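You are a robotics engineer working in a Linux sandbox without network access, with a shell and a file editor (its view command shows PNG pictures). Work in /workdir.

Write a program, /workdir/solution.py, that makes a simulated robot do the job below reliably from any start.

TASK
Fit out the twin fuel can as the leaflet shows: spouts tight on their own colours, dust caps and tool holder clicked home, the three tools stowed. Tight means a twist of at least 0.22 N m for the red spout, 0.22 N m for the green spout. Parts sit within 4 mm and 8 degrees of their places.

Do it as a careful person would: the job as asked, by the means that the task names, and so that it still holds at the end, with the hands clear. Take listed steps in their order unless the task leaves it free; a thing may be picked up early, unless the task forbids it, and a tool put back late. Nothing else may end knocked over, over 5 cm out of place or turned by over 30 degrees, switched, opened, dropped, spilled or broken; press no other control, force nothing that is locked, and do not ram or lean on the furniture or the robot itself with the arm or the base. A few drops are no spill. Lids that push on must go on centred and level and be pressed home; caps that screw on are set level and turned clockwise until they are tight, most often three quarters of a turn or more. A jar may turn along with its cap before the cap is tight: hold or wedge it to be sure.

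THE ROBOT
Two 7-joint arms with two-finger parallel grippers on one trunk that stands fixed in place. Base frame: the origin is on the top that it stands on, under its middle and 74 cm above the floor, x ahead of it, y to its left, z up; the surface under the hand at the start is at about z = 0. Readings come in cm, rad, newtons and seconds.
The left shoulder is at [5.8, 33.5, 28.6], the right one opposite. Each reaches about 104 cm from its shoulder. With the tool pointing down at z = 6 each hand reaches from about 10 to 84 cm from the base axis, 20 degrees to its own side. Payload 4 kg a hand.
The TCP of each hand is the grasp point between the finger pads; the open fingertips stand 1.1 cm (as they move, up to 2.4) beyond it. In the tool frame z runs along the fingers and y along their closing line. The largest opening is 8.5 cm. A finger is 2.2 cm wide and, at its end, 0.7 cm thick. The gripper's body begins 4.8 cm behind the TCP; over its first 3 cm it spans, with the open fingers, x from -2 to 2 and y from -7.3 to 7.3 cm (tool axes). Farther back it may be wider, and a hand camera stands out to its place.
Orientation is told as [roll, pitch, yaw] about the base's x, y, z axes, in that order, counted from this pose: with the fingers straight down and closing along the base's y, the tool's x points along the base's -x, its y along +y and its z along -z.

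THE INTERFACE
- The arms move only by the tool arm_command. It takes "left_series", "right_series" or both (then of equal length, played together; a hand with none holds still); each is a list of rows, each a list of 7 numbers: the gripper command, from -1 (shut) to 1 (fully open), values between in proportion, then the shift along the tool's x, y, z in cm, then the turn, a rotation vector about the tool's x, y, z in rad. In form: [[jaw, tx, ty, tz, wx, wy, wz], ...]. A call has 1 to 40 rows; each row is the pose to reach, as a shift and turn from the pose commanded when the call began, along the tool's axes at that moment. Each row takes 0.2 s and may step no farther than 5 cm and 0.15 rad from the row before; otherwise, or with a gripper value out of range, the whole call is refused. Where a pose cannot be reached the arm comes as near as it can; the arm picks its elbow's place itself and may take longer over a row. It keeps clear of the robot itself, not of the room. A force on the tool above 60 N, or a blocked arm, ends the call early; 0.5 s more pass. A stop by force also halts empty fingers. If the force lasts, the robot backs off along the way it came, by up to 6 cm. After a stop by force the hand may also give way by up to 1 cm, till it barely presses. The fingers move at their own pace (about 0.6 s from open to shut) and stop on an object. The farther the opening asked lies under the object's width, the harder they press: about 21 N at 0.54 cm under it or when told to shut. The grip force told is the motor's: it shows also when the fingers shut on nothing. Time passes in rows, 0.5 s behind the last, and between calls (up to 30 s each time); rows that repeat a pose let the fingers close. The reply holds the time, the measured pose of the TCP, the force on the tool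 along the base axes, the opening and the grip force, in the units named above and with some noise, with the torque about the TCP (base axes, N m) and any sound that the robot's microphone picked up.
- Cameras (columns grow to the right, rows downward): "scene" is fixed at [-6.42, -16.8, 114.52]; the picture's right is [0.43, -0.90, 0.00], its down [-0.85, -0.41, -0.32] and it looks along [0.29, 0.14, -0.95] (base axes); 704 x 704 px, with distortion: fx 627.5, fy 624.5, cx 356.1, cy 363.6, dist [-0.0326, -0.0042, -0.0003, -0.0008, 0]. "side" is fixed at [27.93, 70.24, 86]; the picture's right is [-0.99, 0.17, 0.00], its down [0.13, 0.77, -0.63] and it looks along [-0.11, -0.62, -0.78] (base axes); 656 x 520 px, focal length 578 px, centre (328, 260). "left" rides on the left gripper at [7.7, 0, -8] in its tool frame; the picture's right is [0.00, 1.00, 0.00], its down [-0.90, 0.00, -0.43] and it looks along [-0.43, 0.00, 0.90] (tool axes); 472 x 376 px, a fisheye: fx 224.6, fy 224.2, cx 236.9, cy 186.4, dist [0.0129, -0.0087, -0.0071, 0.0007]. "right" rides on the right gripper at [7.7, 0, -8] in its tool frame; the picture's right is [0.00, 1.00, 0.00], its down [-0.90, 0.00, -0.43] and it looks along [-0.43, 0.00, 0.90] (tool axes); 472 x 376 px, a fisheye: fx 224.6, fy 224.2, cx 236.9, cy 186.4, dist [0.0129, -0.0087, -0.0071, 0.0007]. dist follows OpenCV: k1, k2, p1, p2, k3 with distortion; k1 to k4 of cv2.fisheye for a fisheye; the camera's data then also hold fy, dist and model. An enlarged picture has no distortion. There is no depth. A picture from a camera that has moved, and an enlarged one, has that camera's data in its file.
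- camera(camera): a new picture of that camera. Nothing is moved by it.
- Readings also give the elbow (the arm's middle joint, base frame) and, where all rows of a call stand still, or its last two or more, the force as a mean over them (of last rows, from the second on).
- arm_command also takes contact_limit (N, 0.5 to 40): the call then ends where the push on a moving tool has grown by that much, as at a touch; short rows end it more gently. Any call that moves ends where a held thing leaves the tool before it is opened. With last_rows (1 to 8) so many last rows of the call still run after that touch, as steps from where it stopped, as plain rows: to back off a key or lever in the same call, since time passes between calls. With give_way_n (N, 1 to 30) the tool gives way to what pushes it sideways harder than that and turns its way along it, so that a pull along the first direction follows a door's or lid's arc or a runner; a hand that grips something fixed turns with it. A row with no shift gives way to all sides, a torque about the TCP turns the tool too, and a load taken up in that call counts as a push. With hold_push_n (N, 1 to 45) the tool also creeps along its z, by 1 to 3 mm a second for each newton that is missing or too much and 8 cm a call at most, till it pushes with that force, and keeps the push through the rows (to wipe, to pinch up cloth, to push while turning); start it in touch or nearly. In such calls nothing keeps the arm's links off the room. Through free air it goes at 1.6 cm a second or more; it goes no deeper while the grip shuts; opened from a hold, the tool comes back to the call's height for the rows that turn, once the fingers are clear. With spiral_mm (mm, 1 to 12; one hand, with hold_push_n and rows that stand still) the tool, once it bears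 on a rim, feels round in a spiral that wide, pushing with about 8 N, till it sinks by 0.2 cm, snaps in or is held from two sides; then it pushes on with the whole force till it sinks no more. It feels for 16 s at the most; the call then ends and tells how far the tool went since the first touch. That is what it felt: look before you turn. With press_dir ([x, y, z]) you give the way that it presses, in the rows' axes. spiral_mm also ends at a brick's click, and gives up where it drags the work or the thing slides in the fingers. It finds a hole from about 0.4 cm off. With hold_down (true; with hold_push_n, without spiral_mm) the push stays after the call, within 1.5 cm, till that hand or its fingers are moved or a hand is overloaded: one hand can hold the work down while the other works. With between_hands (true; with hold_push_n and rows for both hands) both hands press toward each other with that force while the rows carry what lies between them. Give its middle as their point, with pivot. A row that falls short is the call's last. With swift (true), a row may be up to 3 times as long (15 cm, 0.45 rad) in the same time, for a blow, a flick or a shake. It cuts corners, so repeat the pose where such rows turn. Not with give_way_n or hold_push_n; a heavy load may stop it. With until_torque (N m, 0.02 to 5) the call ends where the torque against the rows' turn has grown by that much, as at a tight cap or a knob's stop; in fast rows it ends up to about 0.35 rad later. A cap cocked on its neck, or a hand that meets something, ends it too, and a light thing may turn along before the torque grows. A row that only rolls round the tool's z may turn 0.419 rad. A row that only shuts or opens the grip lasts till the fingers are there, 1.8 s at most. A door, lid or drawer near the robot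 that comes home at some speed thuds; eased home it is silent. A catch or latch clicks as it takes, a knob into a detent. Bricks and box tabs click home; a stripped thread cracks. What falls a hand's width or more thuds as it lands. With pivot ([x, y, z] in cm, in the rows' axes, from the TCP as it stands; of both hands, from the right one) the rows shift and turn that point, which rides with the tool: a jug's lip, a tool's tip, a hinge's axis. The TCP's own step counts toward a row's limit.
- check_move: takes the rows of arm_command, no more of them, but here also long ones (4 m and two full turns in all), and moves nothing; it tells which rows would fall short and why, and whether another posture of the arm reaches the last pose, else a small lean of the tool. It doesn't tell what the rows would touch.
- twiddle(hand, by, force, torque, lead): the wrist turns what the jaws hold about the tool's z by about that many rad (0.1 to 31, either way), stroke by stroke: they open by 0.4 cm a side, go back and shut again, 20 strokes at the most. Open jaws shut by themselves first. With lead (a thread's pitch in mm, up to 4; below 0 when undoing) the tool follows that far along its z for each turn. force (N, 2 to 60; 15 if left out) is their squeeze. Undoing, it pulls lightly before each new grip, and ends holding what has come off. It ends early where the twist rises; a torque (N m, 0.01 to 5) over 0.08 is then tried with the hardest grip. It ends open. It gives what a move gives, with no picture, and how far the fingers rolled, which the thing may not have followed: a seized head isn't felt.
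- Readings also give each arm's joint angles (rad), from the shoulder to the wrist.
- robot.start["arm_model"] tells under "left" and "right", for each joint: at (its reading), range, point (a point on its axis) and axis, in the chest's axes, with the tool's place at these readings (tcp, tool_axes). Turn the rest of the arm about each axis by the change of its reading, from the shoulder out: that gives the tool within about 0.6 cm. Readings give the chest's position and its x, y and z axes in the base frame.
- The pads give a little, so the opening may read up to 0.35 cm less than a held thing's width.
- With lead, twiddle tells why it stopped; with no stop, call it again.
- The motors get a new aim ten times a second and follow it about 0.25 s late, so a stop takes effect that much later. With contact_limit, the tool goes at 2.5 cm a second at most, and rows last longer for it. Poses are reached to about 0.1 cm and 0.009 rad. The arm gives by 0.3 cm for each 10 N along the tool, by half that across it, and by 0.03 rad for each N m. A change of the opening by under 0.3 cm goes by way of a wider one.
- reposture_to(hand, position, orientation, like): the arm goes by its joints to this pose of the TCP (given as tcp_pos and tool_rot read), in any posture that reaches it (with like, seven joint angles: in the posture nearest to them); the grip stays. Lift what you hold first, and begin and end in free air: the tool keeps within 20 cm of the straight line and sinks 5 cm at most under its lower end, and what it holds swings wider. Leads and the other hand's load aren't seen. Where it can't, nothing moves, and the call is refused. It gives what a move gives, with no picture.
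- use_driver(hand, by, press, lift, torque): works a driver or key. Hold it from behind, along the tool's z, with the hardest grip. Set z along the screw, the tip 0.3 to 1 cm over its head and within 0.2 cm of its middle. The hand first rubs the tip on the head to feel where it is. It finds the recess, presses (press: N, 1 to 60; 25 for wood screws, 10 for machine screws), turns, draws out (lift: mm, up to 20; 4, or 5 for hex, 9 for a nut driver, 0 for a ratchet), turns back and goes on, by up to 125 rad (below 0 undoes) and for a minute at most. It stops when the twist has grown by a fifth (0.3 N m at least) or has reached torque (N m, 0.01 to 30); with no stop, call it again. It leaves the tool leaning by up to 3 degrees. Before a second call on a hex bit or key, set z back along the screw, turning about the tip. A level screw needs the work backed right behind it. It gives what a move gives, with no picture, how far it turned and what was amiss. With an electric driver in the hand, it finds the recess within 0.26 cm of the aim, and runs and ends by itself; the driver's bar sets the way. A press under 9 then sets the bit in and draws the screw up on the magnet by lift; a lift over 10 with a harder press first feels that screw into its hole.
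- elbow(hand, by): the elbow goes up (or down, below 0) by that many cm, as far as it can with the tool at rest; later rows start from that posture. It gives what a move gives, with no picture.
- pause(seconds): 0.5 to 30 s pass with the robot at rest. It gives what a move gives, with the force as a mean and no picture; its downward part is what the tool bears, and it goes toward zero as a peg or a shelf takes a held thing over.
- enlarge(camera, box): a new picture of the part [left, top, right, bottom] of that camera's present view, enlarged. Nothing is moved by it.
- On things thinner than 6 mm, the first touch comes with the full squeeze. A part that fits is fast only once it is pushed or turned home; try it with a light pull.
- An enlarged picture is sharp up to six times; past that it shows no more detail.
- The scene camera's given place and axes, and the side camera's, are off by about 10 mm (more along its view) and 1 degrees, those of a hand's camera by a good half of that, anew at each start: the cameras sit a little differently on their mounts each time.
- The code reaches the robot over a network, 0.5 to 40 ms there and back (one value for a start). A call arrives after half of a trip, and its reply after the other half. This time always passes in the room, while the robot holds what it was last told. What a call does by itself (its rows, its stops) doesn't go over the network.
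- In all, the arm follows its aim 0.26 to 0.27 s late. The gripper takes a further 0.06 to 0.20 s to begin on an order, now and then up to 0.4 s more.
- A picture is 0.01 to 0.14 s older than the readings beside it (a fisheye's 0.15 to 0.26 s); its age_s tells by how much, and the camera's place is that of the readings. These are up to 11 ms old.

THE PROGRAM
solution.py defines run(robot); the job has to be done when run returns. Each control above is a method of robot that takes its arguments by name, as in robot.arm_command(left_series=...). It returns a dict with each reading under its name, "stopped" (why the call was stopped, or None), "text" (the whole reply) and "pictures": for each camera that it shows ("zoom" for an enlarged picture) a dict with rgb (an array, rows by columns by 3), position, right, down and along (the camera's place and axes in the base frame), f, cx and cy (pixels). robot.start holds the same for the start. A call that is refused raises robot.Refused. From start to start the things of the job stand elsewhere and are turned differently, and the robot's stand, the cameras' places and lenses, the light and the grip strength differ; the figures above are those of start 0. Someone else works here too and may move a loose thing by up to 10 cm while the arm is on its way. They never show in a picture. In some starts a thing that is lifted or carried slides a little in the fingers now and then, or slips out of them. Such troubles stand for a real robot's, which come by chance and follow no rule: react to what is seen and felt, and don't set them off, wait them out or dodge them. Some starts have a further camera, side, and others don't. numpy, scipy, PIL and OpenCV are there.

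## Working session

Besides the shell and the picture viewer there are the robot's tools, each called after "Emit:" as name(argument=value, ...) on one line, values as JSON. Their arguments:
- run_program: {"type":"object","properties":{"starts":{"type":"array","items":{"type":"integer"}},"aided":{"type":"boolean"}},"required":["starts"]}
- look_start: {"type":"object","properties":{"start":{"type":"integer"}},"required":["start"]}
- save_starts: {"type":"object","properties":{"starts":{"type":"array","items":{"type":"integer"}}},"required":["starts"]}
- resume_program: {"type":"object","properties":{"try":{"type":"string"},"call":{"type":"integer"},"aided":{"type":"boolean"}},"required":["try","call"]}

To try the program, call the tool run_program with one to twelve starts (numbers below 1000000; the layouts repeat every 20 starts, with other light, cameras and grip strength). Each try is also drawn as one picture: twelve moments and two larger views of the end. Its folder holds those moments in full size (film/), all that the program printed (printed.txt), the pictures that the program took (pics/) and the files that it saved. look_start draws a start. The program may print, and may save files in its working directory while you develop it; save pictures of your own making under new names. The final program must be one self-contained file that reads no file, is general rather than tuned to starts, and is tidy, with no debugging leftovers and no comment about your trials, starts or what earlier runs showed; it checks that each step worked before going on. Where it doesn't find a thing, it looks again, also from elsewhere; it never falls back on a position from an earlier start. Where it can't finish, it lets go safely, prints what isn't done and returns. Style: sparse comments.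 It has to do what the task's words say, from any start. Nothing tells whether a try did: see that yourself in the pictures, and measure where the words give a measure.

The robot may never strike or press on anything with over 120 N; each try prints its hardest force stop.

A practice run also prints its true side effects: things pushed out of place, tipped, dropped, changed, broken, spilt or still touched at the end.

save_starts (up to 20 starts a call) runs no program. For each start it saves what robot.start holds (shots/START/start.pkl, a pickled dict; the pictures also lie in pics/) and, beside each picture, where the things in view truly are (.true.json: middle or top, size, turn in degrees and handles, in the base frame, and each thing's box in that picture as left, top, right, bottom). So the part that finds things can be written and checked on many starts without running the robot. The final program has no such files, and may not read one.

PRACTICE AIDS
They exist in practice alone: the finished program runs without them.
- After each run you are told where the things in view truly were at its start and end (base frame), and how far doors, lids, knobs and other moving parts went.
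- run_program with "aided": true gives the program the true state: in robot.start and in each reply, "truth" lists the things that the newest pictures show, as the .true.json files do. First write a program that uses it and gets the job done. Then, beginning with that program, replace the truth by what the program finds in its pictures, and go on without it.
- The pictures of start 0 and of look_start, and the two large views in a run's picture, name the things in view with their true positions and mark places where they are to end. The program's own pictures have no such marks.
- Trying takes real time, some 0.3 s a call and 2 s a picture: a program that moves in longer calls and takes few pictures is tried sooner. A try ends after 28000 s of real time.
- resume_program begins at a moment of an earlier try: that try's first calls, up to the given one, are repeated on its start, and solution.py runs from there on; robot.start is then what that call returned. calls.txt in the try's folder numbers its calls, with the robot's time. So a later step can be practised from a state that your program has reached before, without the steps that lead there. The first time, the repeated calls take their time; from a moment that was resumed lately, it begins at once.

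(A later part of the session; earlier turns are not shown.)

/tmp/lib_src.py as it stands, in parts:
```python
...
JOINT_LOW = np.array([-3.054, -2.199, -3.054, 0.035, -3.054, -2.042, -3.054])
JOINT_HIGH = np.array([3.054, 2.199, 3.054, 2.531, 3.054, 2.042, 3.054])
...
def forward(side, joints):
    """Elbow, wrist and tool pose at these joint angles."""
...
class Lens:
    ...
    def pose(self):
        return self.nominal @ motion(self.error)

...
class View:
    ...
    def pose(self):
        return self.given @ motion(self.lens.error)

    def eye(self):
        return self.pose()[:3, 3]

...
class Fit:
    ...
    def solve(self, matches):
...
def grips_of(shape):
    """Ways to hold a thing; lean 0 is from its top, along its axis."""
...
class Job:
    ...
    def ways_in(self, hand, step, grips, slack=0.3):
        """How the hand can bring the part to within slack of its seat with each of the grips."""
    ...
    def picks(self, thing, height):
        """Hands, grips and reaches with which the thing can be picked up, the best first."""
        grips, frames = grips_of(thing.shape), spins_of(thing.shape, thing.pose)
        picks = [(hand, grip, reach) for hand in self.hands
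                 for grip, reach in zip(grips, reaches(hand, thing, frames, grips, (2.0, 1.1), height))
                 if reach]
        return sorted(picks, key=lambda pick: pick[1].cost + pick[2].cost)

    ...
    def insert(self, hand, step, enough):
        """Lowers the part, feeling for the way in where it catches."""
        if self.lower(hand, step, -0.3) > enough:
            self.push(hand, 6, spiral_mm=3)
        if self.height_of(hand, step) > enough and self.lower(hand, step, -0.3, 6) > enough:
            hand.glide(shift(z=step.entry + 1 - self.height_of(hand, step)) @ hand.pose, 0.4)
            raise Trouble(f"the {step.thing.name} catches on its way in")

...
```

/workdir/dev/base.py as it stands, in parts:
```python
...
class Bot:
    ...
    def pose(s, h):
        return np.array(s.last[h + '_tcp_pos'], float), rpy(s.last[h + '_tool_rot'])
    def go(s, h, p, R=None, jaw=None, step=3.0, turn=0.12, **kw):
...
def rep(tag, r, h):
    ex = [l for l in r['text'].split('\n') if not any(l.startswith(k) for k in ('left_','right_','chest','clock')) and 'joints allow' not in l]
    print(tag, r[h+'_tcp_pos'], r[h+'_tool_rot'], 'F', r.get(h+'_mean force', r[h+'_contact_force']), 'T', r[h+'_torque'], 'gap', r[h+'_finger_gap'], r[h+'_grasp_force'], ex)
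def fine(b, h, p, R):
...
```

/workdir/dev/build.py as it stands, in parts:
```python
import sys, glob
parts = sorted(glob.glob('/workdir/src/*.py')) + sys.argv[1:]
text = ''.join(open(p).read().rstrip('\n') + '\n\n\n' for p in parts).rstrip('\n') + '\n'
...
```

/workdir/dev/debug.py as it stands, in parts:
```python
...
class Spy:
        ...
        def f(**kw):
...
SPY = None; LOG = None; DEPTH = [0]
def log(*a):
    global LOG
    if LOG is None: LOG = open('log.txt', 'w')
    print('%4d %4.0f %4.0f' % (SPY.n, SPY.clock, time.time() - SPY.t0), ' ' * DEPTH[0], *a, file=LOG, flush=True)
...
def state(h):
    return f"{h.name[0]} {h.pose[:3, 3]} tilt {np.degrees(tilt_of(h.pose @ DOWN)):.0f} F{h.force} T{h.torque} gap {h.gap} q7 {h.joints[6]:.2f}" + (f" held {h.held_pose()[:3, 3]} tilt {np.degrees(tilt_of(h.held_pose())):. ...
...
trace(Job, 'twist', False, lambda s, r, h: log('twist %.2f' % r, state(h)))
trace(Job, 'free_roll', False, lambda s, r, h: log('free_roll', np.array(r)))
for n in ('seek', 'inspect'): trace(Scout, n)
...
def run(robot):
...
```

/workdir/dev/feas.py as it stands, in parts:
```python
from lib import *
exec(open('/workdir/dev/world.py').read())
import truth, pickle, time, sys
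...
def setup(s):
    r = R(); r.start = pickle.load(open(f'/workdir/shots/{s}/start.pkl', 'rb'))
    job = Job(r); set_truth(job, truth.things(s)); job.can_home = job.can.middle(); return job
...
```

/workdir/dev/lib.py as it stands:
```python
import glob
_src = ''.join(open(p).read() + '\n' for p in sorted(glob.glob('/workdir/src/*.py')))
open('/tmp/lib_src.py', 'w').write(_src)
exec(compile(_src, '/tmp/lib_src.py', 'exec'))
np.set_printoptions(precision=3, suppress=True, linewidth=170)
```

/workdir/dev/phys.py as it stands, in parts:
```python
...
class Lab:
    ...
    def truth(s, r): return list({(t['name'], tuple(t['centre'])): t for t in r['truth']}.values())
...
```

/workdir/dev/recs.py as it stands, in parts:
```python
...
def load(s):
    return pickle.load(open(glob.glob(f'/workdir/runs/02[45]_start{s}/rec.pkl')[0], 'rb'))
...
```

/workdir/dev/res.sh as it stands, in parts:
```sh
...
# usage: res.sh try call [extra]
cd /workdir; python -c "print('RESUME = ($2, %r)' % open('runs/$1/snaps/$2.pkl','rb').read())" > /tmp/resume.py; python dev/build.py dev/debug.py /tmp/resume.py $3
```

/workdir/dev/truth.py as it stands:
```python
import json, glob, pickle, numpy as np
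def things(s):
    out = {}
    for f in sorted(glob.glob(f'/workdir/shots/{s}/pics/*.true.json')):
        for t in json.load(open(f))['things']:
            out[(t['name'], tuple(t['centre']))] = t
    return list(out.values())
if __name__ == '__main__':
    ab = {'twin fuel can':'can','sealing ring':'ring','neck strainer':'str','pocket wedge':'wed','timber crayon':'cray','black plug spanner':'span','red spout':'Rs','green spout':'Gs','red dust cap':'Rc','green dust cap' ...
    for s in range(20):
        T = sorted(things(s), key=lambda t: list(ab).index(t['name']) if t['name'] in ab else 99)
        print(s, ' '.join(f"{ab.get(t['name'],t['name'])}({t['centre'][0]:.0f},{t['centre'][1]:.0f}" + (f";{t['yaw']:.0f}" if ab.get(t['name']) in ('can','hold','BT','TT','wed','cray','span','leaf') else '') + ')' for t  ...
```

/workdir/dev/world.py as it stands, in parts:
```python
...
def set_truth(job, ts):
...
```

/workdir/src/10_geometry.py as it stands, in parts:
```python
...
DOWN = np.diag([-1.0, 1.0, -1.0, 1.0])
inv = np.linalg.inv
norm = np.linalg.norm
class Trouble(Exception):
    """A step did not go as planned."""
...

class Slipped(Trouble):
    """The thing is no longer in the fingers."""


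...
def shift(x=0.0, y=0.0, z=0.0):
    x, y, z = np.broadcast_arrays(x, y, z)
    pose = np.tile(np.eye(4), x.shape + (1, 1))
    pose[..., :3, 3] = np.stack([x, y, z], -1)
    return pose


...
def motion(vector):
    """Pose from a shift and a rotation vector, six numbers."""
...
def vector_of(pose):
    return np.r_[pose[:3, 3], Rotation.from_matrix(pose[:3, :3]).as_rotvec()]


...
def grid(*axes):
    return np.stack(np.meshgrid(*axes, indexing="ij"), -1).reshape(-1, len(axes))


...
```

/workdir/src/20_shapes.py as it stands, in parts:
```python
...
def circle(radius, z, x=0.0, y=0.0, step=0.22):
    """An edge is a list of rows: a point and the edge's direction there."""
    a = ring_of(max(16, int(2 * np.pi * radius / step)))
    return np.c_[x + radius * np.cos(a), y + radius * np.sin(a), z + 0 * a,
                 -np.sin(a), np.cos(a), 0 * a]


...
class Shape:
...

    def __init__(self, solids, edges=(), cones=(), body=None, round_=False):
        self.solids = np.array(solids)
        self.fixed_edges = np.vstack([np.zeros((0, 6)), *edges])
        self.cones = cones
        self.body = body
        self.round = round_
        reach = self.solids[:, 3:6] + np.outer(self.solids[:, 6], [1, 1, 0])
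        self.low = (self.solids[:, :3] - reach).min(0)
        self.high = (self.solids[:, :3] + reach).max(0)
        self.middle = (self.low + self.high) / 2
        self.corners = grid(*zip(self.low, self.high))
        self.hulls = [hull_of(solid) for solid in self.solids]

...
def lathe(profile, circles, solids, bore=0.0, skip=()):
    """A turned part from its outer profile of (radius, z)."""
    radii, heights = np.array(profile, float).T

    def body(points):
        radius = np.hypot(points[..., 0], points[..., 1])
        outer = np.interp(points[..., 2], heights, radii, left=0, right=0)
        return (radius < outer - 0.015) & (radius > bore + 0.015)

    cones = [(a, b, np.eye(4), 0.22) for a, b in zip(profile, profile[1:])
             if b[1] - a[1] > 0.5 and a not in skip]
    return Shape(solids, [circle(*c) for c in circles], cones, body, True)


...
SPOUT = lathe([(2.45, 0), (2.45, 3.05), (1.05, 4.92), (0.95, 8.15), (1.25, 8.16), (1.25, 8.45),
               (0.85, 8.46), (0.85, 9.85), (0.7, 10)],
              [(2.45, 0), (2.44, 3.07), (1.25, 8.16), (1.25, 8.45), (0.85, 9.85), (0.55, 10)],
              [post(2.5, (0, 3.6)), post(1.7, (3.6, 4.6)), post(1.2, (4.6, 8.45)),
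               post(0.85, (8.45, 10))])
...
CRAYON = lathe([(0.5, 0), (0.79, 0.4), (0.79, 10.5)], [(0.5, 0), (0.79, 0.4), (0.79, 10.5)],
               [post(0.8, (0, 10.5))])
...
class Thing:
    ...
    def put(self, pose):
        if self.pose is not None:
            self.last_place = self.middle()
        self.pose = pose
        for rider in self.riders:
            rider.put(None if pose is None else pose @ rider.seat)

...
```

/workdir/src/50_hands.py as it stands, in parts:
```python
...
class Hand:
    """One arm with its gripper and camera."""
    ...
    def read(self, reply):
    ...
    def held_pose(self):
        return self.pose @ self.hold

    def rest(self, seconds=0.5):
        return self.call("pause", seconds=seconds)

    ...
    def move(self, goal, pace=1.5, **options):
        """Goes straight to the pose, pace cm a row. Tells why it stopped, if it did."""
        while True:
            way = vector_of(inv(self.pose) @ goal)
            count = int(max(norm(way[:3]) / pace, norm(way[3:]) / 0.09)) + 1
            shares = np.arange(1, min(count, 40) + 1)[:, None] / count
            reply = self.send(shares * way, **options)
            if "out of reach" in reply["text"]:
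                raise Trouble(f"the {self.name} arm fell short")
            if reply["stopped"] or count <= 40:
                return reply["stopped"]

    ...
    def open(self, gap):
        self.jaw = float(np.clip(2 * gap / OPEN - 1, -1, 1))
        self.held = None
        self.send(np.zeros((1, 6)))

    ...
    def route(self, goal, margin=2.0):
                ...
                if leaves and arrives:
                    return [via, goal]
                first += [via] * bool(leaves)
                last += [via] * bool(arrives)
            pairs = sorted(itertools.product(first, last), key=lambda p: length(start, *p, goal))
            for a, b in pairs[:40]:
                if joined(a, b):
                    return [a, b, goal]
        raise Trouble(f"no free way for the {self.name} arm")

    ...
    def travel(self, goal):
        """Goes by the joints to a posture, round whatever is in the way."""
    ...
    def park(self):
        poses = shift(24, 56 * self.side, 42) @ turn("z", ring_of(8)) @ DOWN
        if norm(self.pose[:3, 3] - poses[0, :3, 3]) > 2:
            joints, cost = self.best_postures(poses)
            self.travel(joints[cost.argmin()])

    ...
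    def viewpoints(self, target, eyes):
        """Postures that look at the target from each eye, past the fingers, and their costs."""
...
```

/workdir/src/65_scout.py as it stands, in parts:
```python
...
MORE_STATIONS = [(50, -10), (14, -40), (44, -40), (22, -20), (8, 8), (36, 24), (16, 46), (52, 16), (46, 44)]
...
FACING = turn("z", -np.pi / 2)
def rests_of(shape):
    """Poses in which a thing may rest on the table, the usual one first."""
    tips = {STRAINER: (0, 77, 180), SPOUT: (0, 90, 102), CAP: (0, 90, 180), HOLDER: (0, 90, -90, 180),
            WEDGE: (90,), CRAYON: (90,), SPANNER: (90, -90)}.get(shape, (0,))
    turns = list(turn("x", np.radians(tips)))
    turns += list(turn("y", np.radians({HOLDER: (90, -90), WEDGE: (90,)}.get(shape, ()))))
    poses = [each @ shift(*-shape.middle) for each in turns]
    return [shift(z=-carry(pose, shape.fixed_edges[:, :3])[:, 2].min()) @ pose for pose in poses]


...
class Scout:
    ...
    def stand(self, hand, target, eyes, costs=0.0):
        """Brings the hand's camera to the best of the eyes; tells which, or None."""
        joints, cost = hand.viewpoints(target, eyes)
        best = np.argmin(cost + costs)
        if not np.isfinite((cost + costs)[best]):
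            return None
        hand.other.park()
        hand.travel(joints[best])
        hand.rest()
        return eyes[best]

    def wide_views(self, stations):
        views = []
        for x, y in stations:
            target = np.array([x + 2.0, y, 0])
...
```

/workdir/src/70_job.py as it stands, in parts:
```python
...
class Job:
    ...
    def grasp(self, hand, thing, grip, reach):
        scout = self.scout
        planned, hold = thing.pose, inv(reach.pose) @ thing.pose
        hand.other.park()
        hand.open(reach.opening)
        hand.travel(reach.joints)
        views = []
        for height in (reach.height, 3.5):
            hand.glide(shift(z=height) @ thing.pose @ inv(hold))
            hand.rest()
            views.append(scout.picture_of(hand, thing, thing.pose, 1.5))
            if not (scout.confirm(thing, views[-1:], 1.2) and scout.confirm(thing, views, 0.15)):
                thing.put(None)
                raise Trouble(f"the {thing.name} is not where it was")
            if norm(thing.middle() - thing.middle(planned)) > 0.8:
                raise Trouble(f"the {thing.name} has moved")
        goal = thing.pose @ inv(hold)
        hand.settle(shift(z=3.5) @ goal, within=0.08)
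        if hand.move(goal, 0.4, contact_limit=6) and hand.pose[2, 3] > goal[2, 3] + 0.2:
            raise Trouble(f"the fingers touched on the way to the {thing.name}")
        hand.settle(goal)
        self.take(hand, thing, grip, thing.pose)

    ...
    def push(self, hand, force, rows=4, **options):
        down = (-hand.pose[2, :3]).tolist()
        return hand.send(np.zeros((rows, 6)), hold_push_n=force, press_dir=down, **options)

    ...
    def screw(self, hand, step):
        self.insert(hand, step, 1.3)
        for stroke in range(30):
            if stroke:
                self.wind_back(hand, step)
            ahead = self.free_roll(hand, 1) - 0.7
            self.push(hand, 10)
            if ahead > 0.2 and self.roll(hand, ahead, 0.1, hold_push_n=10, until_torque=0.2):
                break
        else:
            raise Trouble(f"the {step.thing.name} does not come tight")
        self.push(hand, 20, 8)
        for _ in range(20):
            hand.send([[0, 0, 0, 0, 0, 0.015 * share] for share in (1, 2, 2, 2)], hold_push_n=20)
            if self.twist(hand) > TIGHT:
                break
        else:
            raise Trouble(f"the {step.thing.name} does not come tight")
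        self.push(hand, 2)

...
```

Emit:
run_program(starts=[21,40,52,45], aided=true)

```text
start 21: the program ran to its end; ended at 925 s after 356 calls; force stops 0; side effects: none; picture: runs/027_start21/film.png
truly, at the start (base frame, cm): twin fuel can middle [32.9, 1.2, 10.8], turned 30.0 degrees; sealing ring middle [27.7, 31.7, 1.5], turned -90.0 degrees; neck strainer middle [45.3, 19.9, 2.2], turned 120.0 degrees; sealing ring middle [27.7, 23.3, 1.5], turned -90.0 degrees; neck strainer middle [16.8, 34.3, 1.8], turned -44.0 degrees; pocket wedge middle [29.7, -36.1, 2.0], turned -90.0 degrees; timber crayon middle [29.4, -29.7, 2.0], turned -90.0 degrees; black plug spanner middle [32.6, -22.4, 1.5], turned -90.0 degrees; red spout middle [58.5, 7.8, 5.0], turned -163.0 degrees; red dust cap middle [47.5, 35.2, 1.5], turned 123.0 degrees; green spout middle [55.4, 37.3, 5.0], turned 6.0 degrees; green dust cap middle [62.0, 22.6, 1.1], turned -113.0 degrees; tool holder middle [46.7, -30.9, 5.3], turned -90.0 degrees; blue fittings tray middle [36.6, 27.5, 0.6], turned -90.0 degrees; beige tool tray middle [36.6, -29.5, 0.8], turned -90.0 degrees; fuel can leaflet middle [63.1, -38.0, 13.3], turned -90.0 degrees
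truly, at the end (base frame, cm): twin fuel can middle [32.9, 1.2, 10.8], turned 30.0 degrees; sealing ring middle [27.7, 31.7, 1.5], turned -90.0 degrees; neck strainer middle [45.3, 19.9, 2.2], turned 120.0 degrees; sealing ring middle [27.7, 23.3, 1.5], turned -90.0 degrees; neck strainer middle [16.8, 34.3, 1.8], turned -44.0 degrees; pocket wedge middle [29.7, -36.1, 2.0], turned -90.0 degrees; timber crayon middle [29.4, -29.7, 2.0], turned -90.0 degrees; black plug spanner middle [32.6, -22.4, 1.5], turned -90.0 degrees; red spout middle [58.5, 7.8, 5.0], turned -163.0 degrees; red dust cap middle [47.5, 35.2, 1.5], turned 123.0 degrees; green spout middle [55.4, 37.3, 5.0], turned 6.0 degrees; green dust cap middle [62.0, 22.6, 1.1], turned -113.0 degrees; tool holder middle [46.7, -30.9, 5.3], turned -90.0 degrees
Trying again: no free way for the right arm
Trying again: no free way for the right arm
Trying again: no free way for the right arm
Trying again: no free way for the right arm
Trying again: no free way for the right arm
Giving up: no free way for the right arm
Not fitted: sealing ring of the red side, sealing ring of the green side, strainer of the red side, strainer of the green side, spout of the red side, spout of the green side, dust cap of the red side, dust cap of the green side, tool holder, wedge, crayon, spanner

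start 40: the program ran to its end; ended at 254 s after 126 calls; force stops 0; side effects: can seal is still touched; picture: runs/027_start40/film.png
truly, at the start (base frame, cm): twin fuel can middle [34.5, 6.7, 10.8], turned -89.0 degrees; sealing ring middle [20.8, 37.9, 1.5], turned -91.0 degrees; neck strainer middle [47.4, 36.4, 1.8], turned -81.0 degrees; sealing ring middle [20.6, 29.5, 1.5], turned -91.0 degrees; neck strainer middle [41.7, 31.0, 2.2], turned 103.0 degrees; pocket wedge middle [25.0, -30.3, 2.0], turned -87.0 degrees; timber crayon middle [24.3, -23.9, 2.0], turned -87.0 degrees; black plug spanner middle [27.1, -16.5, 1.5], turned -87.0 degrees; red spout middle [13.7, 12.8, 5.0], turned -86.0 degrees; red dust cap middle [45.9, -3.6, 1.1], turned -90.0 degrees; green spout middle [19.0, 5.6, 5.0], turned 79.0 degrees; green dust cap middle [46.6, 7.0, 1.1], turned -110.0 degrees; tool holder middle [36.4, -27.4, 5.3], turned -96.0 degrees; beige tool tray middle [31.5, -23.4, 0.8], turned -87.0 degrees; fuel can leaflet middle [58.1, -33.0, 13.3], turned -90.0 degrees
truly, at the end (base frame, cm): twin fuel can middle [34.5, 6.7, 10.8], turned -89.0 degrees; sealing ring middle [20.8, 37.9, 1.5], turned -91.0 degrees; neck strainer middle [47.4, 36.4, 1.8], turned -81.0 degrees; sealing ring middle [35.4, 16.0, 19.9], turned -89.0 degrees; neck strainer middle [41.7, 31.0, 2.2], turned 103.0 degrees; pocket wedge middle [25.0, -30.3, 2.0], turned -87.0 degrees; timber crayon middle [24.3, -23.9, 2.0], turned -87.0 degrees; black plug spanner middle [27.1, -16.5, 1.5], turned -87.0 degrees; red spout middle [13.7, 12.8, 5.0], turned -86.0 degrees; red dust cap middle [45.9, -3.6, 1.1], turned -90.0 degrees; green spout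 middle [19.0, 5.6, 5.0], turned 79.0 degrees; green dust cap middle [46.6, 7.0, 1.1], turned -110.0 degrees; tool holder middle [36.4, -27.4, 5.3], turned -96.0 degrees; blue fittings tray middle [29.6, 33.5, 0.6], turned -91.0 degrees; beige tool tray middle [31.5, -23.4, 0.8], turned -87.0 degrees
p, way)
    ~~~~~~~~~~^^^^^^^^^^^^^^^^^
  File "solution.py", line 2043, in new
    if after: after(self, r, *a)
              ~~~~~^^^^^^^^^^^^^
  File "solution.py", line 2050, in <lambda>
    trace(Job, 'bring', True, lambda s, r, *a: log('brought', state(r)))
                                                              ~~~~~^^^
  File "solution.py", line 2032, in state
    return f"{h.name[0]} {h.pose[:3, 3]} tilt {np.degrees(tilt_of(h.pose @ DOWN)):.0f} F{h.force} T{h.torque} gap {h.gap} q7 {h.joints[6]:.2f}" + (f" held {h.held_pose()[:3, 3]} tilt {np.degrees(tilt_of(h.held_pose())):.1f}" if h.held else '')
              ^^^^^^
AttributeError: 'NoneType' object has no attribute 'name'

start 52: the program ran to its end; ended at 768 s after 305 calls; force stops 0; side effects: none; picture: runs/027_start52/film.png
truly, at the start (base frame, cm): twin fuel can middle [52.7, 6.0, 10.8], turned 87.0 degrees; sealing ring middle [22.7, 36.7, 1.5], turned -90.0 degrees; neck strainer middle [43.2, 37.3, 2.2], turned 84.0 degrees; sealing ring middle [22.7, 28.3, 1.5], turned -90.0 degrees; neck strainer middle [36.8, 4.5, 1.8], turned 18.0 degrees; pocket wedge middle [24.7, -31.1, 2.0], turned -90.0 degrees; timber crayon middle [24.4, -24.7, 2.0], turned -90.0 degrees; black plug spanner middle [27.5, -17.4, 1.5], turned -90.0 degrees; red spout middle [15.0, 9.3, 5.0], turned -112.0 degrees; red dust cap middle [49.8, 23.1, 1.1], turned 88.0 degrees; green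 spout middle [25.2, 16.1, 5.0], turned 118.0 degrees; green dust cap middle [43.7, 44.8, 1.1], turned -125.0 degrees; tool holder middle [13.5, -16.1, 4.9], turned 100.0 degrees; fuel can leaflet middle [58.1, -33.0, 13.3], turned -90.0 degrees; blue fittings tray middle [31.6, 32.5, 0.6], turned -90.0 degrees; beige tool tray middle [31.6, -24.5, 0.8], turned -90.0 degrees
truly, at the end (base frame, cm): twin fuel can middle [52.7, 6.0, 10.8], turned 87.0 degrees; sealing ring middle [22.7, 36.7, 1.5], turned -90.0 degrees; neck strainer middle [43.2, 37.3, 2.2], turned 84.0 degrees; sealing ring middle [22.7, 28.3, 1.5], turned -90.0 degrees; neck strainer middle [36.8, 4.5, 1.8], turned 18.0 degrees; pocket wedge middle [24.7, -31.1, 2.0], turned -90.0 degrees; timber crayon middle [24.4, -24.7, 2.0], turned -90.0 degrees; black plug spanner middle [27.5, -17.4, 1.5], turned -90.0 degrees; red spout middle [15.0, 9.3, 5.0], turned -112.0 degrees; red dust cap middle [49.8, 23.1, 1.1], turned 88.0 degrees; green spout middle [25.2, 16.1, 5.0], turned 118.0 degrees; green dust cap middle [43.7, 44.8, 1.1], turned -125.0 degrees; tool holder middle [13.5, -16.1, 4.9], turned 100.0 degrees
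Trying again: no free way for the right arm
Trying again: no free way for the right arm
Trying again: no free way for the right arm
Trying again: no free way for the right arm
Trying again: no free way for the right arm
Giving up: no free way for the right arm
Not fitted: sealing ring of the red side, sealing ring of the green side, strainer of the red side, strainer of the green side, spout of the red side, spout of the green side, dust cap of the red side, dust cap of the green side, tool holder, wedge, crayon, spanner

start 45: the program ran to its end; ended at 253 s after 123 calls; force stops 0; side effects: can seal is still touched; picture: runs/027_start45/film.png
truly, at the start (base frame, cm): twin fuel can middle [23.6, 11.0, 10.8], turned 33.0 degrees; sealing ring middle [27.7, 41.7, 1.5], turned -90.0 degrees; neck strainer middle [56.9, 40.5, 1.8], turned 18.0 degrees; sealing ring middle [27.7, 33.3, 1.5], turned -90.0 degrees; neck strainer middle [34.5, 38.2, 2.2], turned 73.0 degrees; pocket wedge middle [29.7, -26.1, 2.0], turned -90.0 degrees; timber crayon middle [29.4, -19.7, 2.0], turned -90.0 degrees; black plug spanner middle [32.5, -12.4, 1.5], turned -90.0 degrees; red spout middle [43.0, 41.6, 5.4], turned 162.0 degrees; red dust cap middle [22.2, 32.3, 1.6], turned -90.0 degrees; green spout middle [65.1, 35.5, 5.0], turned -105.0 degrees; green dust cap middle [56.4, 13.4, 1.1], turned -153.0 degrees; tool holder middle [45.1, -24.8, 5.3], turned -117.0 degrees; blue fittings tray middle [36.6, 37.5, 0.6], turned -90.0 degrees; beige tool tray middle [36.6, -19.5, 0.8], turned -90.0 degrees
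truly, at the end (base frame, cm): twin fuel can middle [23.6, 11.0, 10.8], turned 33.0 degrees; sealing ring middle [15.4, 6.8, 19.9], turned -86.0 degrees; neck strainer middle [56.9, 40.5, 1.8], turned 18.0 degrees; sealing ring middle [27.7, 33.3, 1.5], turned -90.0 degrees; neck strainer middle [34.5, 38.2, 2.2], turned 73.0 degrees; pocket wedge middle [29.7, -26.1, 2.0], turned -90.0 degrees; timber crayon middle [29.4, -19.7, 2.0], turned -90.0 degrees; black plug spanner middle [32.5, -12.4, 1.5], turned -90.0 degrees; red spout middle [43.0, 41.6, 5.4], turned 162.0 degrees; red dust cap middle [22.2, 32.3, 1.6], turned -90.0 degrees; green spout middle [65.1, 35.5, 5.0], turned -105.0 degrees; green dust cap middle [56.4, 13.4, 1.1], turned -153.0 degrees; tool holder middle [45.1, -24.8, 5.3], turned -117.0 degrees; beige tool tray middle [36.6, -19.5, 0.8], turned -90.0 degrees; blue fittings tray middle [36.6, 37.5, 0.6], turned -90.0 degrees
p, way)
    ~~~~~~~~~~^^^^^^^^^^^^^^^^^
  File "solution.py", line 2043, in new
    if after: after(self, r, *a)
              ~~~~~^^^^^^^^^^^^^
  File "solution.py", line 2050, in <lambda>
    trace(Job, 'bring', True, lambda s, r, *a: log('brought', state(r)))
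                                                              ~~~~~^^^
  File "solution.py", line 2032, in state
    return f"{h.name[0]} {h.pose[:3, 3]} tilt {np.degrees(tilt_of(h.pose @ DOWN)):.0f} F{h.force} T{h.torque} gap {h.gap} q7 {h.joints[6]:.2f}" + (f" held {h.held_pose()[:3, 3]} tilt {np.degrees(tilt_of(h.held_pose())):.1f}" if h.held else '')
              ^^^^^^
AttributeError: 'NoneType' object has no attribute 'name'
```

```bash
cd /workdir/runs; for s in 21 52; do grep -v ' fit' 027_start$s/log.txt | cut -c1-200 | head -14; done; grep -n "calibrate\|!!" 026_start21/log.txt | head -5; sed -n '50,60p' 027_start21/calls.txt
```

```text
   0    0    0  survey
  30   58   82   identify can True [32.86  1.19 10.8 ]
  30   58   82   calibrate left can .
  51   83  161   lens [-0.07  0.35 -0.35  0.11 -0.07  0.08]
  51   83  161   calibrate right can .
  74  134  252   lens [ 0.29  0.27  0.74  0.43 -0.05 -0.25]
  79  158  286   identify blue tray True [36.54 27.34  0.6 ]
  79  158  290   identify tool tray True [ 36.57 -29.43   1.  ]
  79  158  304   identify tool holder True [ 46.51 -31.01   5.24]
  79  158  306   identify spout of the red side True [58.43  7.63  4.9 ]
  79  158  309   identify spout of the green side True [55.3  37.13  4.75]
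  79  158  325   identify spanner True [ 32.49 -22.53   1.55]
  79  158  338   identify wedge True [ 29.54 -36.19   1.87]
  79  158  341   identify strainer of the red side False 
   0    0    0  survey
  30   56   83   identify can True [52.12  6.27 10.8 ]
  30   56   83   calibrate left can .
  50   77  160   lens [-0.37  0.45 -1.   -0.14 -0.03  0.82]
  50   77  160   calibrate right can .
  74  127  250   lens [ 0.13  0.98 -1.35  0.15  0.6   0.23]
  79  156  299   identify blue tray True [31.65 32.41  0.6 ]
  79  156  306   identify tool tray True [ 31.65 -24.38   1.  ]
  79  156  321   identify tool holder True [ 13.5  -16.18   4.93]
  79  156  323   identify spout of the red side True [15.1   9.23  4.99]
  79  156  327   identify spout of the green side True [25.23 16.04  4.96]
  79  156  345   identify spanner True [ 27.6  -17.45   1.59]
  79  156  359   identify wedge True [ 24.61 -31.08   2.  ]
  79  156  364   identify strainer of the red side False 
3:  30   58   79   calibrate left can .
9:  51   81  129   calibrate right can .
60: 101  208  385     !! pass_over the sealing ring of the red side cannot be brought to its place as it is held
61: 101  208  385    !! bring the sealing ring of the red side cannot be brought to its place as it is held
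62: 101  208  385   !! install the sealing ring of the red side cannot be brought to its place as it is held
50 82.8 s enlarge
51 82.9 s enlarge
52 105.3 s reposture_to
53 107.7 s reposture_to
54 109.9 s reposture_to
55 112.0 s reposture_to
56 113.0 s pause
57 113.1 s enlarge
58 113.1 s enlarge
59 113.2 s enlarge
60 119.7 s reposture_to
```

View /workdir/runs/027_start21/film.png

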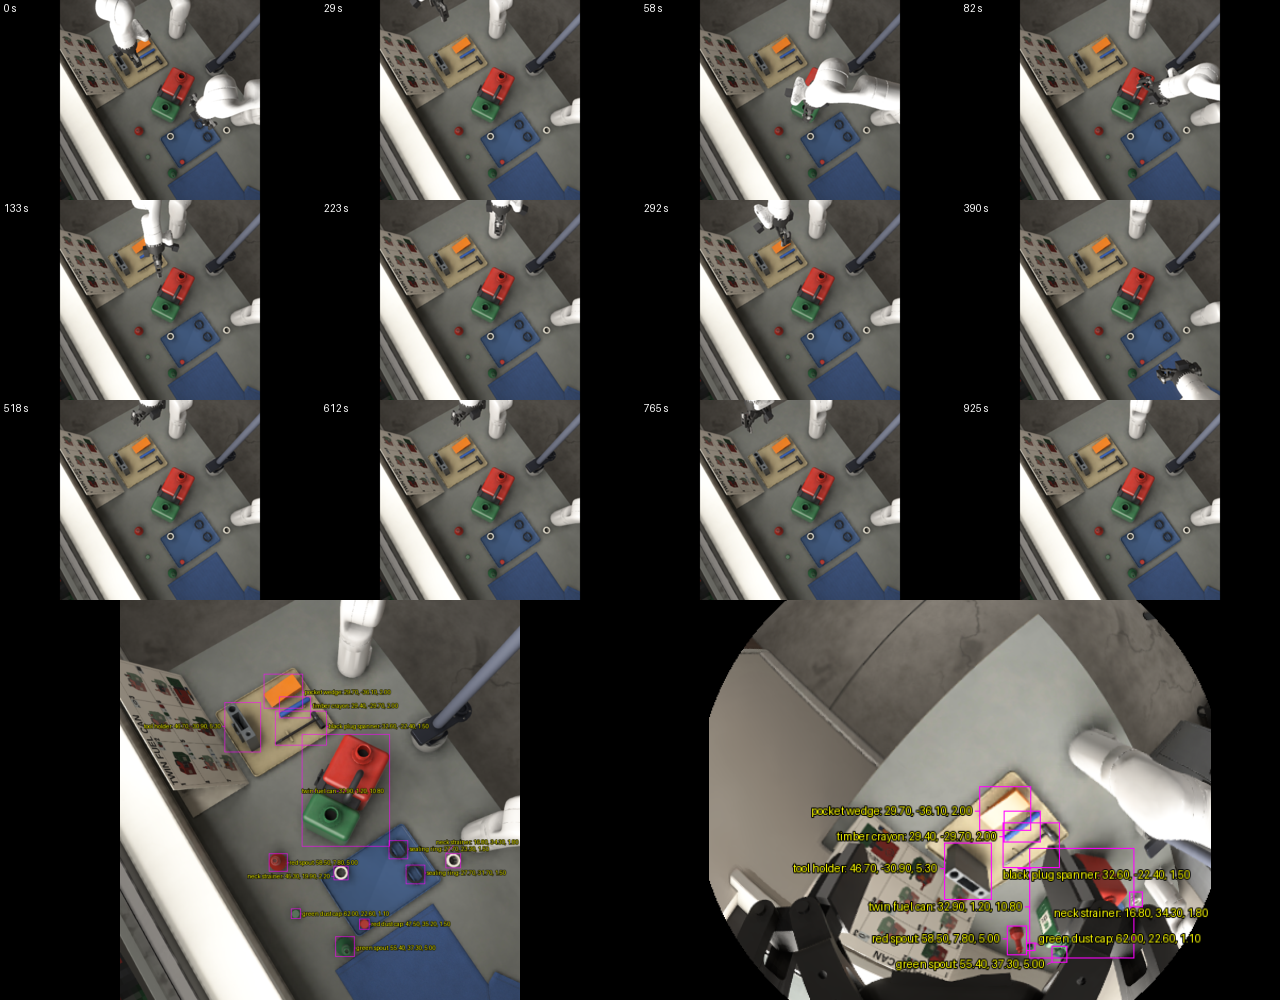

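```bash
cd /workdir && python - <<'EOF'
p='src/20_shapes.py'; s=open(p).read()
s=s.replace('''    def __init__(self, solids, edges=(), cones=(), body=None, round_=False):
        self.solids = np.array(solids)
        self.fixed_edges = np.vstack([np.zeros((0, 6)), *edges])
        self.cones = cones
        self.body = body
        self.round = round_
''','''    def __init__(self, solids, edges=(), cones=(), body=None, profile=()):
        self.solids = np.array(solids)
        self.fixed_edges = np.vstack([np.zeros((0, 6)), *edges])
        self.outline = np.vstack([self.fixed_edges, *(circle(*each) for each in profile)])[:, :3]
        self.cones = cones
        self.body = body
        self.round = bool(profile)
''')
s=s.replace("cones, body, True)","cones, body, profile)")
open(p,'w').write(s)
p='src/65_scout.py'; s=open(p).read()
s=s.replace("shape.fixed_edges[:, :3])[:, 2].min()) @ pose","shape.outline)[:, 2].min()) @ pose").replace("WEDGE: (90,), CRAYON","WEDGE: (84,), CRAYON")
s=s.replace('''        joints, cost = hand.viewpoints(target, eyes)
        best = np.argmin(cost + costs)
        if not np.isfinite((cost + costs)[best]):
            return None
        hand.other.park()
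        hand.travel(joints[best])
        hand.rest()
        return eyes[best]
''','''        joints, cost = hand.viewpoints(target, eyes)
        cost = cost + costs
        for best in np.argsort(cost)[:min(3, np.isfinite(cost).sum())]:
            hand.other.park()
            try:
                hand.travel(joints[best])
            except NoWay:
                continue
            hand.rest()
            return eyes[best]
        return None
''')
open(p,'w').write(s)
p='src/10_geometry.py'; s=open(p).read()
s=s.replace('''class Slipped(Trouble):''','''class NoWay(Trouble):
    """An arm finds no free way to a posture."""


class Slipped(Trouble):''')
open(p,'w').write(s)
p='src/50_hands.py'; s=open(p).read()
s=s.replace('raise Trouble(f"no free way','raise NoWay(f"no free way')
open(p,'w').write(s)
p='dev/debug.py'; s=open(p).read()
s=s.replace("lambda s, r, *a: log('brought', state(r)))","lambda s, r, h, *a: log('brought', state(h)))")
open(p,'w').write(s)
EOF
cat > dev/mock.py <<'EOF'
"""kinematic mock: checks the program's logic and its routes offline"""
import sys, glob, pickle, time, os
sys.path.insert(0, '/workdir/dev')
import truth
src = ''.join(open(p).read() + '\n' for p in sorted(glob.glob('/workdir/src/*.py')) + ['/workdir/dev/debug.py', '/workdir/dev/world.py'])
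tmp = '/tmp/mock_src_%d.py' % os.getpid(); open(tmp, 'w').write(src); exec(compile(src, tmp, 'exec'))
class Mock:
    class Refused(Exception): pass
    def __init__(s, start):
        s.start = pickle.load(open(f'/workdir/shots/{start}/start.pkl', 'rb')); s.clock = 0
        s.q = {h: np.array(s.start[h + '_joint angles']) for h in ('left', 'right')}
        s.pose = {h: forward(s.side(h), s.q[h])[2] for h in s.q}; s.gap = {h: 8.5 for h in s.q}; s.turned = 0; s.twist = 0; s.worst = 9
    def side(s, h): return 1 if h == 'left' else -1
    def reply(s, stopped=None, text=''):
        s.clock += 1; r = {'stopped': stopped, 'text': text, 'clock': s.clock}
        for h in s.q:
            r.update({h + '_tcp_pos': s.pose[h][:3, 3].tolist(), h + '_tool_rot': Rotation.from_matrix((s.pose[h] @ DOWN)[:3, :3]).as_euler('xyz'), h + '_joint angles': s.q[h], h + '_finger_gap': s.gap[h], h + '_contact_force': [0, 0, 0], h + '_torque': [0, 0, s.twist]})
        return r
    def pause(s, seconds): return s.reply()
    def reposture_to(s, hand, position, orientation, like):
        s.q[hand] = np.array(like); s.pose[hand] = forward(s.side(hand), s.q[hand])[2]; return s.reply()
    def ik(s, h, goal):
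        q = s.q[h].copy()
        for _ in range(30):
            p = forward(s.side(h), q)[2]; e = vector_of(inv(p) @ goal) * [1, 1, 1, 20, 20, 20]
            if norm(e) < 0.01: break
            ps = forward(s.side(h), q + 1e-4 * np.eye(7))[2]
            J = np.array([vector_of(inv(p) @ x) for x in ps]).T / 1e-4 * np.array([1, 1, 1, 20, 20, 20])[:, None]
            W = np.diag([1, 1, 1, 1, 1, 1, 400.0] if norm(e[:5]) < 0.3 else np.ones(7))
            q = np.clip(q + W @ J.T @ np.linalg.solve(J @ W @ J.T + 0.5 * np.eye(6), e), JOINT_LOW, JOINT_HIGH)
        s.q[h] = q; s.pose[h] = goal
        return norm(e) < 0.3
    def arm_command(s, left_series=None, right_series=None, **o):
        h = 'left' if left_series else 'right'; rows = np.array(left_series or right_series); assert len(rows) <= 40
        d = np.diff(np.vstack([np.zeros(7), rows]), axis=0)
        assert norm(d[:, 1:4], axis=1).max() <= 5 and (norm(d[:, 4:], axis=1).max() <= 0.15 or not rows[:, 1:6].any() and np.abs(d[:, 6]).max() < 0.419), d
        hand = s.job.hands[h == 'right']; p0 = s.pose[h]; jaw = rows[0, 0]
        if jaw > -1: s.gap[h] = (jaw + 1) / 2 * 8.5; s.twist = 0
        elif not hand.held: s.gap[h] = s.width
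        step = s.step
        for row in rows:
            goal = p0 @ motion(row[1:])
            if o.get('until_torque'):
                s.turned += 0.1
                if hand.held: goal = shift(z=-(hand.held_pose()[2, 3] - 17.4) * 0.5) @ goal
                if s.turned > 19: s.turned = 0; s.twist = 0.45; return s.reply('torque')
            if o.get('contact_limit') and hand.held is step.thing and (goal @ hand.hold)[2, 3] < step.seat[2, 3] + (0.9 if step.thing.shape is SPOUT else 0.05) < (p0 @ hand.hold)[2, 3] + 0.5: return s.reply('touch')
            if not s.ik(h, goal): return s.reply(None, 'out of reach')
        return s.reply(None, 'heard: click' if o.get('hold_push_n', 0) > 11 else '')
class FakeFit:
    def __init__(s, room, thing, views, pose, *a, **k): s.pose, s.support, s.count, s.doubt = pose, 0.9, 200, np.zeros(6)
def play(start):
    global SPY, Fit, favourite, LOG
    os.makedirs(f'/tmp/mock/{start}', exist_ok=True); os.chdir(f'/tmp/mock/{start}'); LOG = None
    m = Mock(start); SPY = Spy(m); job = m.job = Job(SPY); ts = truth.things(start); m.step = job.steps[0]
    real = Job(Mock(start)); set_truth(real, ts); where = {t.name: t.pose for t in real.room.things}
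    Fit = FakeFit; favourite = lambda room, thing, views, poses, step: poses[len(poses) // 2]
    class V: lens = None
    Hand.picture = lambda self, points: V()
    def identify(thing, views, *a): thing.put(where[thing.name]); return thing.pose is not None
    job.scout.identify = identify; job.scout.coloured = lambda *a: True
    def furniture(wall, leaflet, views):
        job.scout.stand(job.hands[0], np.array([66.0, 12, 20]), grid([40, 36], [12], [50])); wall.put(where['wall']); leaflet.put(where['leaflet'])
        if os.environ.get('MORE'): job.scout.wide_views(MORE_STATIONS)
    job.scout.find_furniture = furniture
    for n in ('take', 'install'):
        def wrapped(*a, n=n, f=getattr(job, n)):
            if n == 'take': m.width = a[2].width
            else: m.step = a[0]
            return f(*a)
        setattr(job, n, wrapped)
    for t in ('blue tray',):
        if where[t] is None: where[t] = shift(where['sealing ring of the red side'][0, 3] + 8.9, (where['sealing ring of the red side'][1, 3] + where['sealing ring of the green side'][1, 3]) / 2, 0) @ FACING
    t0 = time.time(); print('---', start, flush=True); job.run(); print('   calls', SPY.n, '%.0f s' % (time.time() - t0), flush=True)
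if __name__ == '__main__':
    for s in sys.argv[1:]: play(int(s))
EOF
export OMP_NUM_THREADS=1 OPENBLAS_NUM_THREADS=1; cd dev; (timeout 550 python mock.py 1 5 > /tmp/f0.txt 2>&1 &  timeout 550 python mock.py 12 0 > /tmp/f1.txt 2>&1; wait); cat /tmp/f0.txt /tmp/f1.txt
```

```text
--- 1
Traceback (most recent call last):
  File "/workdir/dev/mock.py", line 76, in <module>
    for s in sys.argv[1:]: play(int(s))
                           ~~~~^^^^^^^^
  File "/workdir/dev/mock.py", line 74, in play
    t0 = time.time(); print('---', start, flush=True); job.run(); print('   calls', SPY.n, '%.0f s' % (time.time() - t0), flush=True)
                                                       ~~~~~~~^^
  File "/tmp/mock_src_4361.py", line 1598, in run
    self.persist(self.install, step)
    ~~~~~~~~~~~~^^^^^^^^^^^^^^^^^^^^
  File "/tmp/mock_src_4361.py", line 1617, in persist
    return action(*arguments)
  File "/workdir/dev/mock.py", line 70, in wrapped
    return f(*a)
  File "/tmp/mock_src_4361.py", line 2092, in new_install
    snapshot(self, step.thing.name); return old_install(self, step)
                                            ~~~~~~~~~~~^^^^^^^^^^^^
  File "/tmp/mock_src_4361.py", line 2041, in new
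    try: r = old(self, *a, **k)
             ~~~^^^^^^^^^^^^^^^
  File "/tmp/mock_src_4361.py", line 1669, in install
    step.fasten(hand, step)
    ~~~~~~~~~~~^^^^^^^^^^^^
  File "/tmp/mock_src_4361.py", line 2041, in new
    try: r = old(self, *a, **k)
             ~~~^^^^^^^^^^^^^^^
  File "/tmp/mock_src_4361.py", line 1936, in screw
    ahead = self.free_roll(hand, 1) - 0.7
            ~~~~~~~~~~~~~~^^^^^^^^^
  File "/tmp/mock_src_4361.py", line 2045, in new
    if after: after(self, r, *a)
              ~~~~~^^^^^^^^^^^^^
TypeError: <lambda>() takes 3 positional arguments but 4 were given
--- 12
Traceback (most recent call last):
  File "/workdir/dev/mock.py", line 76, in <module>
    for s in sys.argv[1:]: play(int(s))
                           ~~~~^^^^^^^^
  File "/workdir/dev/mock.py", line 74, in play
    t0 = time.time(); print('---', start, flush=True); job.run(); print('   calls', SPY.n, '%.0f s' % (time.time() - t0), flush=True)
                                                       ~~~~~~~^^
  File "/tmp/mock_src_4360.py", line 1598, in run
    self.persist(self.install, step)
    ~~~~~~~~~~~~^^^^^^^^^^^^^^^^^^^^
  File "/tmp/mock_src_4360.py", line 1617, in persist
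    return action(*arguments)
  File "/workdir/dev/mock.py", line 70, in wrapped
    return f(*a)
  File "/tmp/mock_src_4360.py", line 2092, in new_install
    snapshot(self, step.thing.name); return old_install(self, step)
                                            ~~~~~~~~~~~^^^^^^^^^^^^
  File "/tmp/mock_src_4360.py", line 2041, in new
    try: r = old(self, *a, **k)
             ~~~^^^^^^^^^^^^^^^
  File "/tmp/mock_src_4360.py", line 1669, in install
    step.fasten(hand, step)
    ~~~~~~~~~~~^^^^^^^^^^^^
  File "/tmp/mock_src_4360.py", line 2041, in new
    try: r = old(self, *a, **k)
             ~~~^^^^^^^^^^^^^^^
  File "/tmp/mock_src_4360.py", line 1936, in screw
    ahead = self.free_roll(hand, 1) - 0.7
            ~~~~~~~~~~~~~~^^^^^^^^^
  File "/tmp/mock_src_4360.py", line 2045, in new
    if after: after(self, r, *a)
              ~~~~~^^^^^^^^^^^^^
TypeError: <lambda>() takes 3 positional arguments but 4 were given
```

```bash
cd /workdir && python - <<'EOF'
p='dev/debug.py'; s=open(p).read()
s=s.replace("lambda s, r, h: log('free_roll', np.array(r))","lambda s, r, h, sign: log('free_roll', sign, round(r, 1))")
s=s.replace("        if after: after(self, r, *a)\n","        try:\n            if after: after(self, r, *a)\n        except Exception as e: log('trace error', name, repr(e))\n")
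open(p,'w').write(s)
EOF
export OMP_NUM_THREADS=1 OPENBLAS_NUM_THREADS=1; cd dev; (timeout 550 python mock.py 1 5 2 > /tmp/f0.txt 2>&1 &  timeout 550 python mock.py 12 0 3 > /tmp/f1.txt 2>&1; wait); cat /tmp/f0.txt /tmp/f1.txt | cut -c1-200 | tail -50
```

```text
--- 1
The can is fitted out.
   calls 432 57 s
--- 5
The can is fitted out.
   calls 437 47 s
--- 2
The can is fitted out.
   calls 437 63 s
--- 12
The can is fitted out.
   calls 471 64 s
--- 0
The can is fitted out.
   calls 451 49 s
--- 3
The can is fitted out.
   calls 473 74 s
```

```bash
export OMP_NUM_THREADS=1 OPENBLAS_NUM_THREADS=1 MORE=1; cd /workdir/dev; (timeout 570 python mock.py 4 6 7 8 9 10 11 > /tmp/f0.txt 2>&1 &  timeout 570 python mock.py 13 14 15 16 17 18 19 > /tmp/f1.txt 2>&1; wait); cat /tmp/f0.txt /tmp/f1.txt | cut -c1-200 | tail -70
```

```text
--- 4
The can is fitted out.
   calls 462 88 s
--- 6
The can is fitted out.
   calls 446 64 s
--- 7
/tmp/mock_src_4403.py:1117: UserWarning: Gimbal lock detected. Setting third angle to zero since it is not possible to uniquely determine all angles.
  all(self.swing(joints) for joints in self.route(goal))
/tmp/mock_src_4403.py:2013: UserWarning: Gimbal lock detected. Setting third angle to zero since it is not possible to uniquely determine all angles.
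  try: r = getattr(s.r, name)(**kw)
The can is fitted out.
   calls 449 88 s
--- 8
The can is fitted out.
   calls 479 104 s
--- 9
The can is fitted out.
   calls 448 80 s
--- 10
The can is fitted out.
   calls 465 61 s
--- 11
The can is fitted out.
   calls 462 59 s
--- 13
The can is fitted out.
   calls 474 92 s
--- 14
The can is fitted out.
   calls 446 66 s
--- 15
Trying again: there is no spot to set the crayon down
Trying again: there is no spot to set the crayon down
Trying again: there is no spot to set the crayon down
Trying again: there is no spot to set the crayon down
Trying again: there is no spot to set the crayon down
Giving up: there is no spot to set the crayon down
The left hand is not clear: there is no spot to set the crayon down
Not fitted: crayon, spanner
   calls 407 85 s
--- 16
The can is fitted out.
   calls 461 95 s
--- 17
The can is fitted out.
   calls 468 90 s
--- 18
The can is fitted out.
   calls 476 62 s
--- 19
The can is fitted out.
   calls 461 57 s
```

```bash
cd /workdir/dev; grep -n -A22 "install crayon" /tmp/mock/15/log.txt | cut -c1-220 | head -30; cat > feas3.py <<'EOF'
from feas import *
job = setup(15); k = 10
for step in job.steps[:k]:
    step.thing.seat = step.seat; step.thing.put(job.can.pose @ step.seat); job.can.riders.append(step.thing)
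step = job.steps[k]; th = step.thing; G = grips_of(th.shape)
print(job.can.pose @ step.seat)
for h, g, r in job.picks(th, 12): print('pick', h.name, round(np.degrees(g.lean)), g.pose[:3, 3], round(g.cost + r.cost, 1))
for h in job.hands:
    for sl in (0.3, 0.65): print(h.name, sl, [(round(np.degrees(g.lean)), round(w.cost, 1)) for g, w in zip(G, job.ways_in(h, step, G, sl)) if w])
EOF
python feas3.py | sed 's/np.float64//g'
```

```text
226: 388  388   64  install crayon
227- 388  388   64   fetch crayon
228- 388  388   65    inspect crayon
229- 394  394   73    choose left lean -45 w 1.58 open 3.58 cost 1.7
230- 405  405   74    take -> None l [ 24.84 -24.7    3.19] tilt 45 F[0. 0. 0.] T[0. 0. 0.] gap 1.58 q7 2.17 held [ 14.15 -24.7    2.  ] tilt 90.0
231- 407  407   74    feel [6.72 0.   8.4 ] l [ 24.84 -24.7   15.19] tilt 45 F[0. 0. 0.] T[0. 0. 0.] gap 1.58 q7 2.06 held [ 14.15 -24.7   14.  ] tilt 90.0
232- 407  407   74   pass_over left crayon
233- 407  407   76   set_down left .
234- 407  407   76    !! set_down there is no spot to set the crayon down
235- 407  407   76   !! install there is no spot to set the crayon down
236- 407  407   76  SNAP 407 crayon
237: 407  407   76  install crayon
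238- 407  407   76   pass_over left crayon
239- 407  407   78   set_down left .
240- 407  407   78    !! set_down there is no spot to set the crayon down
241- 407  407   78   !! install there is no spot to set the crayon down
242- 407  407   78  SNAP 407 crayon
243: 407  407   78  install crayon
244- 407  407   78   pass_over left crayon
245- 407  407   80   set_down left .
246- 407  407   80    !! set_down there is no spot to set the crayon down
247- 407  407   80   !! install there is no spot to set the crayon down
248- 407  407   80  SNAP 407 crayon
249: 407  407   80  install crayon
250- 407  407   80   pass_over left crayon
251- 407  407   82   set_down left .
252- 407  407   82    !! set_down there is no spot to set the crayon down
253- 407  407   82   !! install there is no spot to set the crayon down
254- 407  407   82  SNAP 407 crayon
255: 407  407   82  install crayon
[[ 0.017  1.     0.    21.58 ]
 [-1.     0.017  0.     0.551]
 [ 0.     0.     1.    11.55 ]
 [ 0.     0.     0.     1.   ]]
pick left 90 [1.682 0.    5.2  ] 0.3
pick left 90 [1.682 0.    4.2  ] 0.3
pick left 75 [1.624 0.    5.635] 0.4
pick left 75 [1.624 0.    4.635] 0.4
pick left 75 [1.624 0.    9.935] 0.5
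pick left 90 [1.682 0.    9.5  ] 0.6
pick left 60 [1.456 0.    6.041] 0.6
pick left 60 [1.456 0.    5.041] 0.6
pick left -90 [-1.682  0.     5.2  ] 0.6
pick left 60 [ 1.456  0.    10.341] 0.6
pick left -75 [-1.624  0.     5.635] 0.6
pick left -75 [-1.624  0.     4.635] 0.6
pick right -60 [-1.456  0.    10.341] 0.7
pick right -45 [-1.189  0.     6.389] 0.8
pick left -75 [-1.624  0.     9.935] 0.8
pick right -45 [-1.189  0.     5.389] 0.8
pick left -90 [-1.682  0.     9.5  ] 0.8
pick left -60 [-1.456  0.     6.041] 0.8
pick left -60 [-1.456  0.     5.041] 0.8
pick left -60 [-1.456  0.    10.341] 0.8
pick right 60 [ 1.456  0.    10.341] 0.8
pick right -45 [-1.189  0.    10.689] 0.9
pick left -90 [-1.682  0.     4.2  ] 1.0
pick right 45 [1.189 0.    6.389] 1.0
pick right -60 [-1.456  0.     6.041] 1.0
pick right 45 [1.189 0.    5.389] 1.0
pick left 45 [1.189 0.    5.389] 1.0
pick right -60 [-1.456  0.     5.041] 1.1
pick right 60 [1.456 0.    6.041] 1.2
pick left 45 [1.189 0.    6.389] 1.2
pick right 45 [ 1.189  0.    10.689] 1.2
pick left 105 [1.624 0.    9.065] 1.2
pick left -45 [-1.189  0.     5.389] 1.2
pick right 60 [1.456 0.    5.041] 1.3
pick right -75 [-1.624  0.     9.935] 1.3
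pick left -45 [-1.189  0.     6.389] 1.3
pick left -105 [-1.624  0.     9.065] 1.4
pick right 75 [1.624 0.    9.935] 1.5
pick left 45 [ 1.189  0.    10.689] 2.2
pick left -45 [-1.189  0.    10.689] 2.3
left 0.3 [(-45, (4.0)), (-30, (1.2)), (-15, (0.4)), (0, (0.2)), (15, (0.3)), (30, (1.2)), (45, (3.8))]
left 0.65 [(-30, (0.8)), (-15, (0.4)), (0, (0.2)), (15, (0.3)), (30, (0.8))]
right 0.3 [(-30, (0.8)), (-15, (0.3)), (0, (0.2)), (15, (0.2)), (30, (0.5))]
right 0.65 [(-30, (0.8)), (-15, (0.3)), (0, (0.2)), (15, (0.2)), (30, (0.5))]
```

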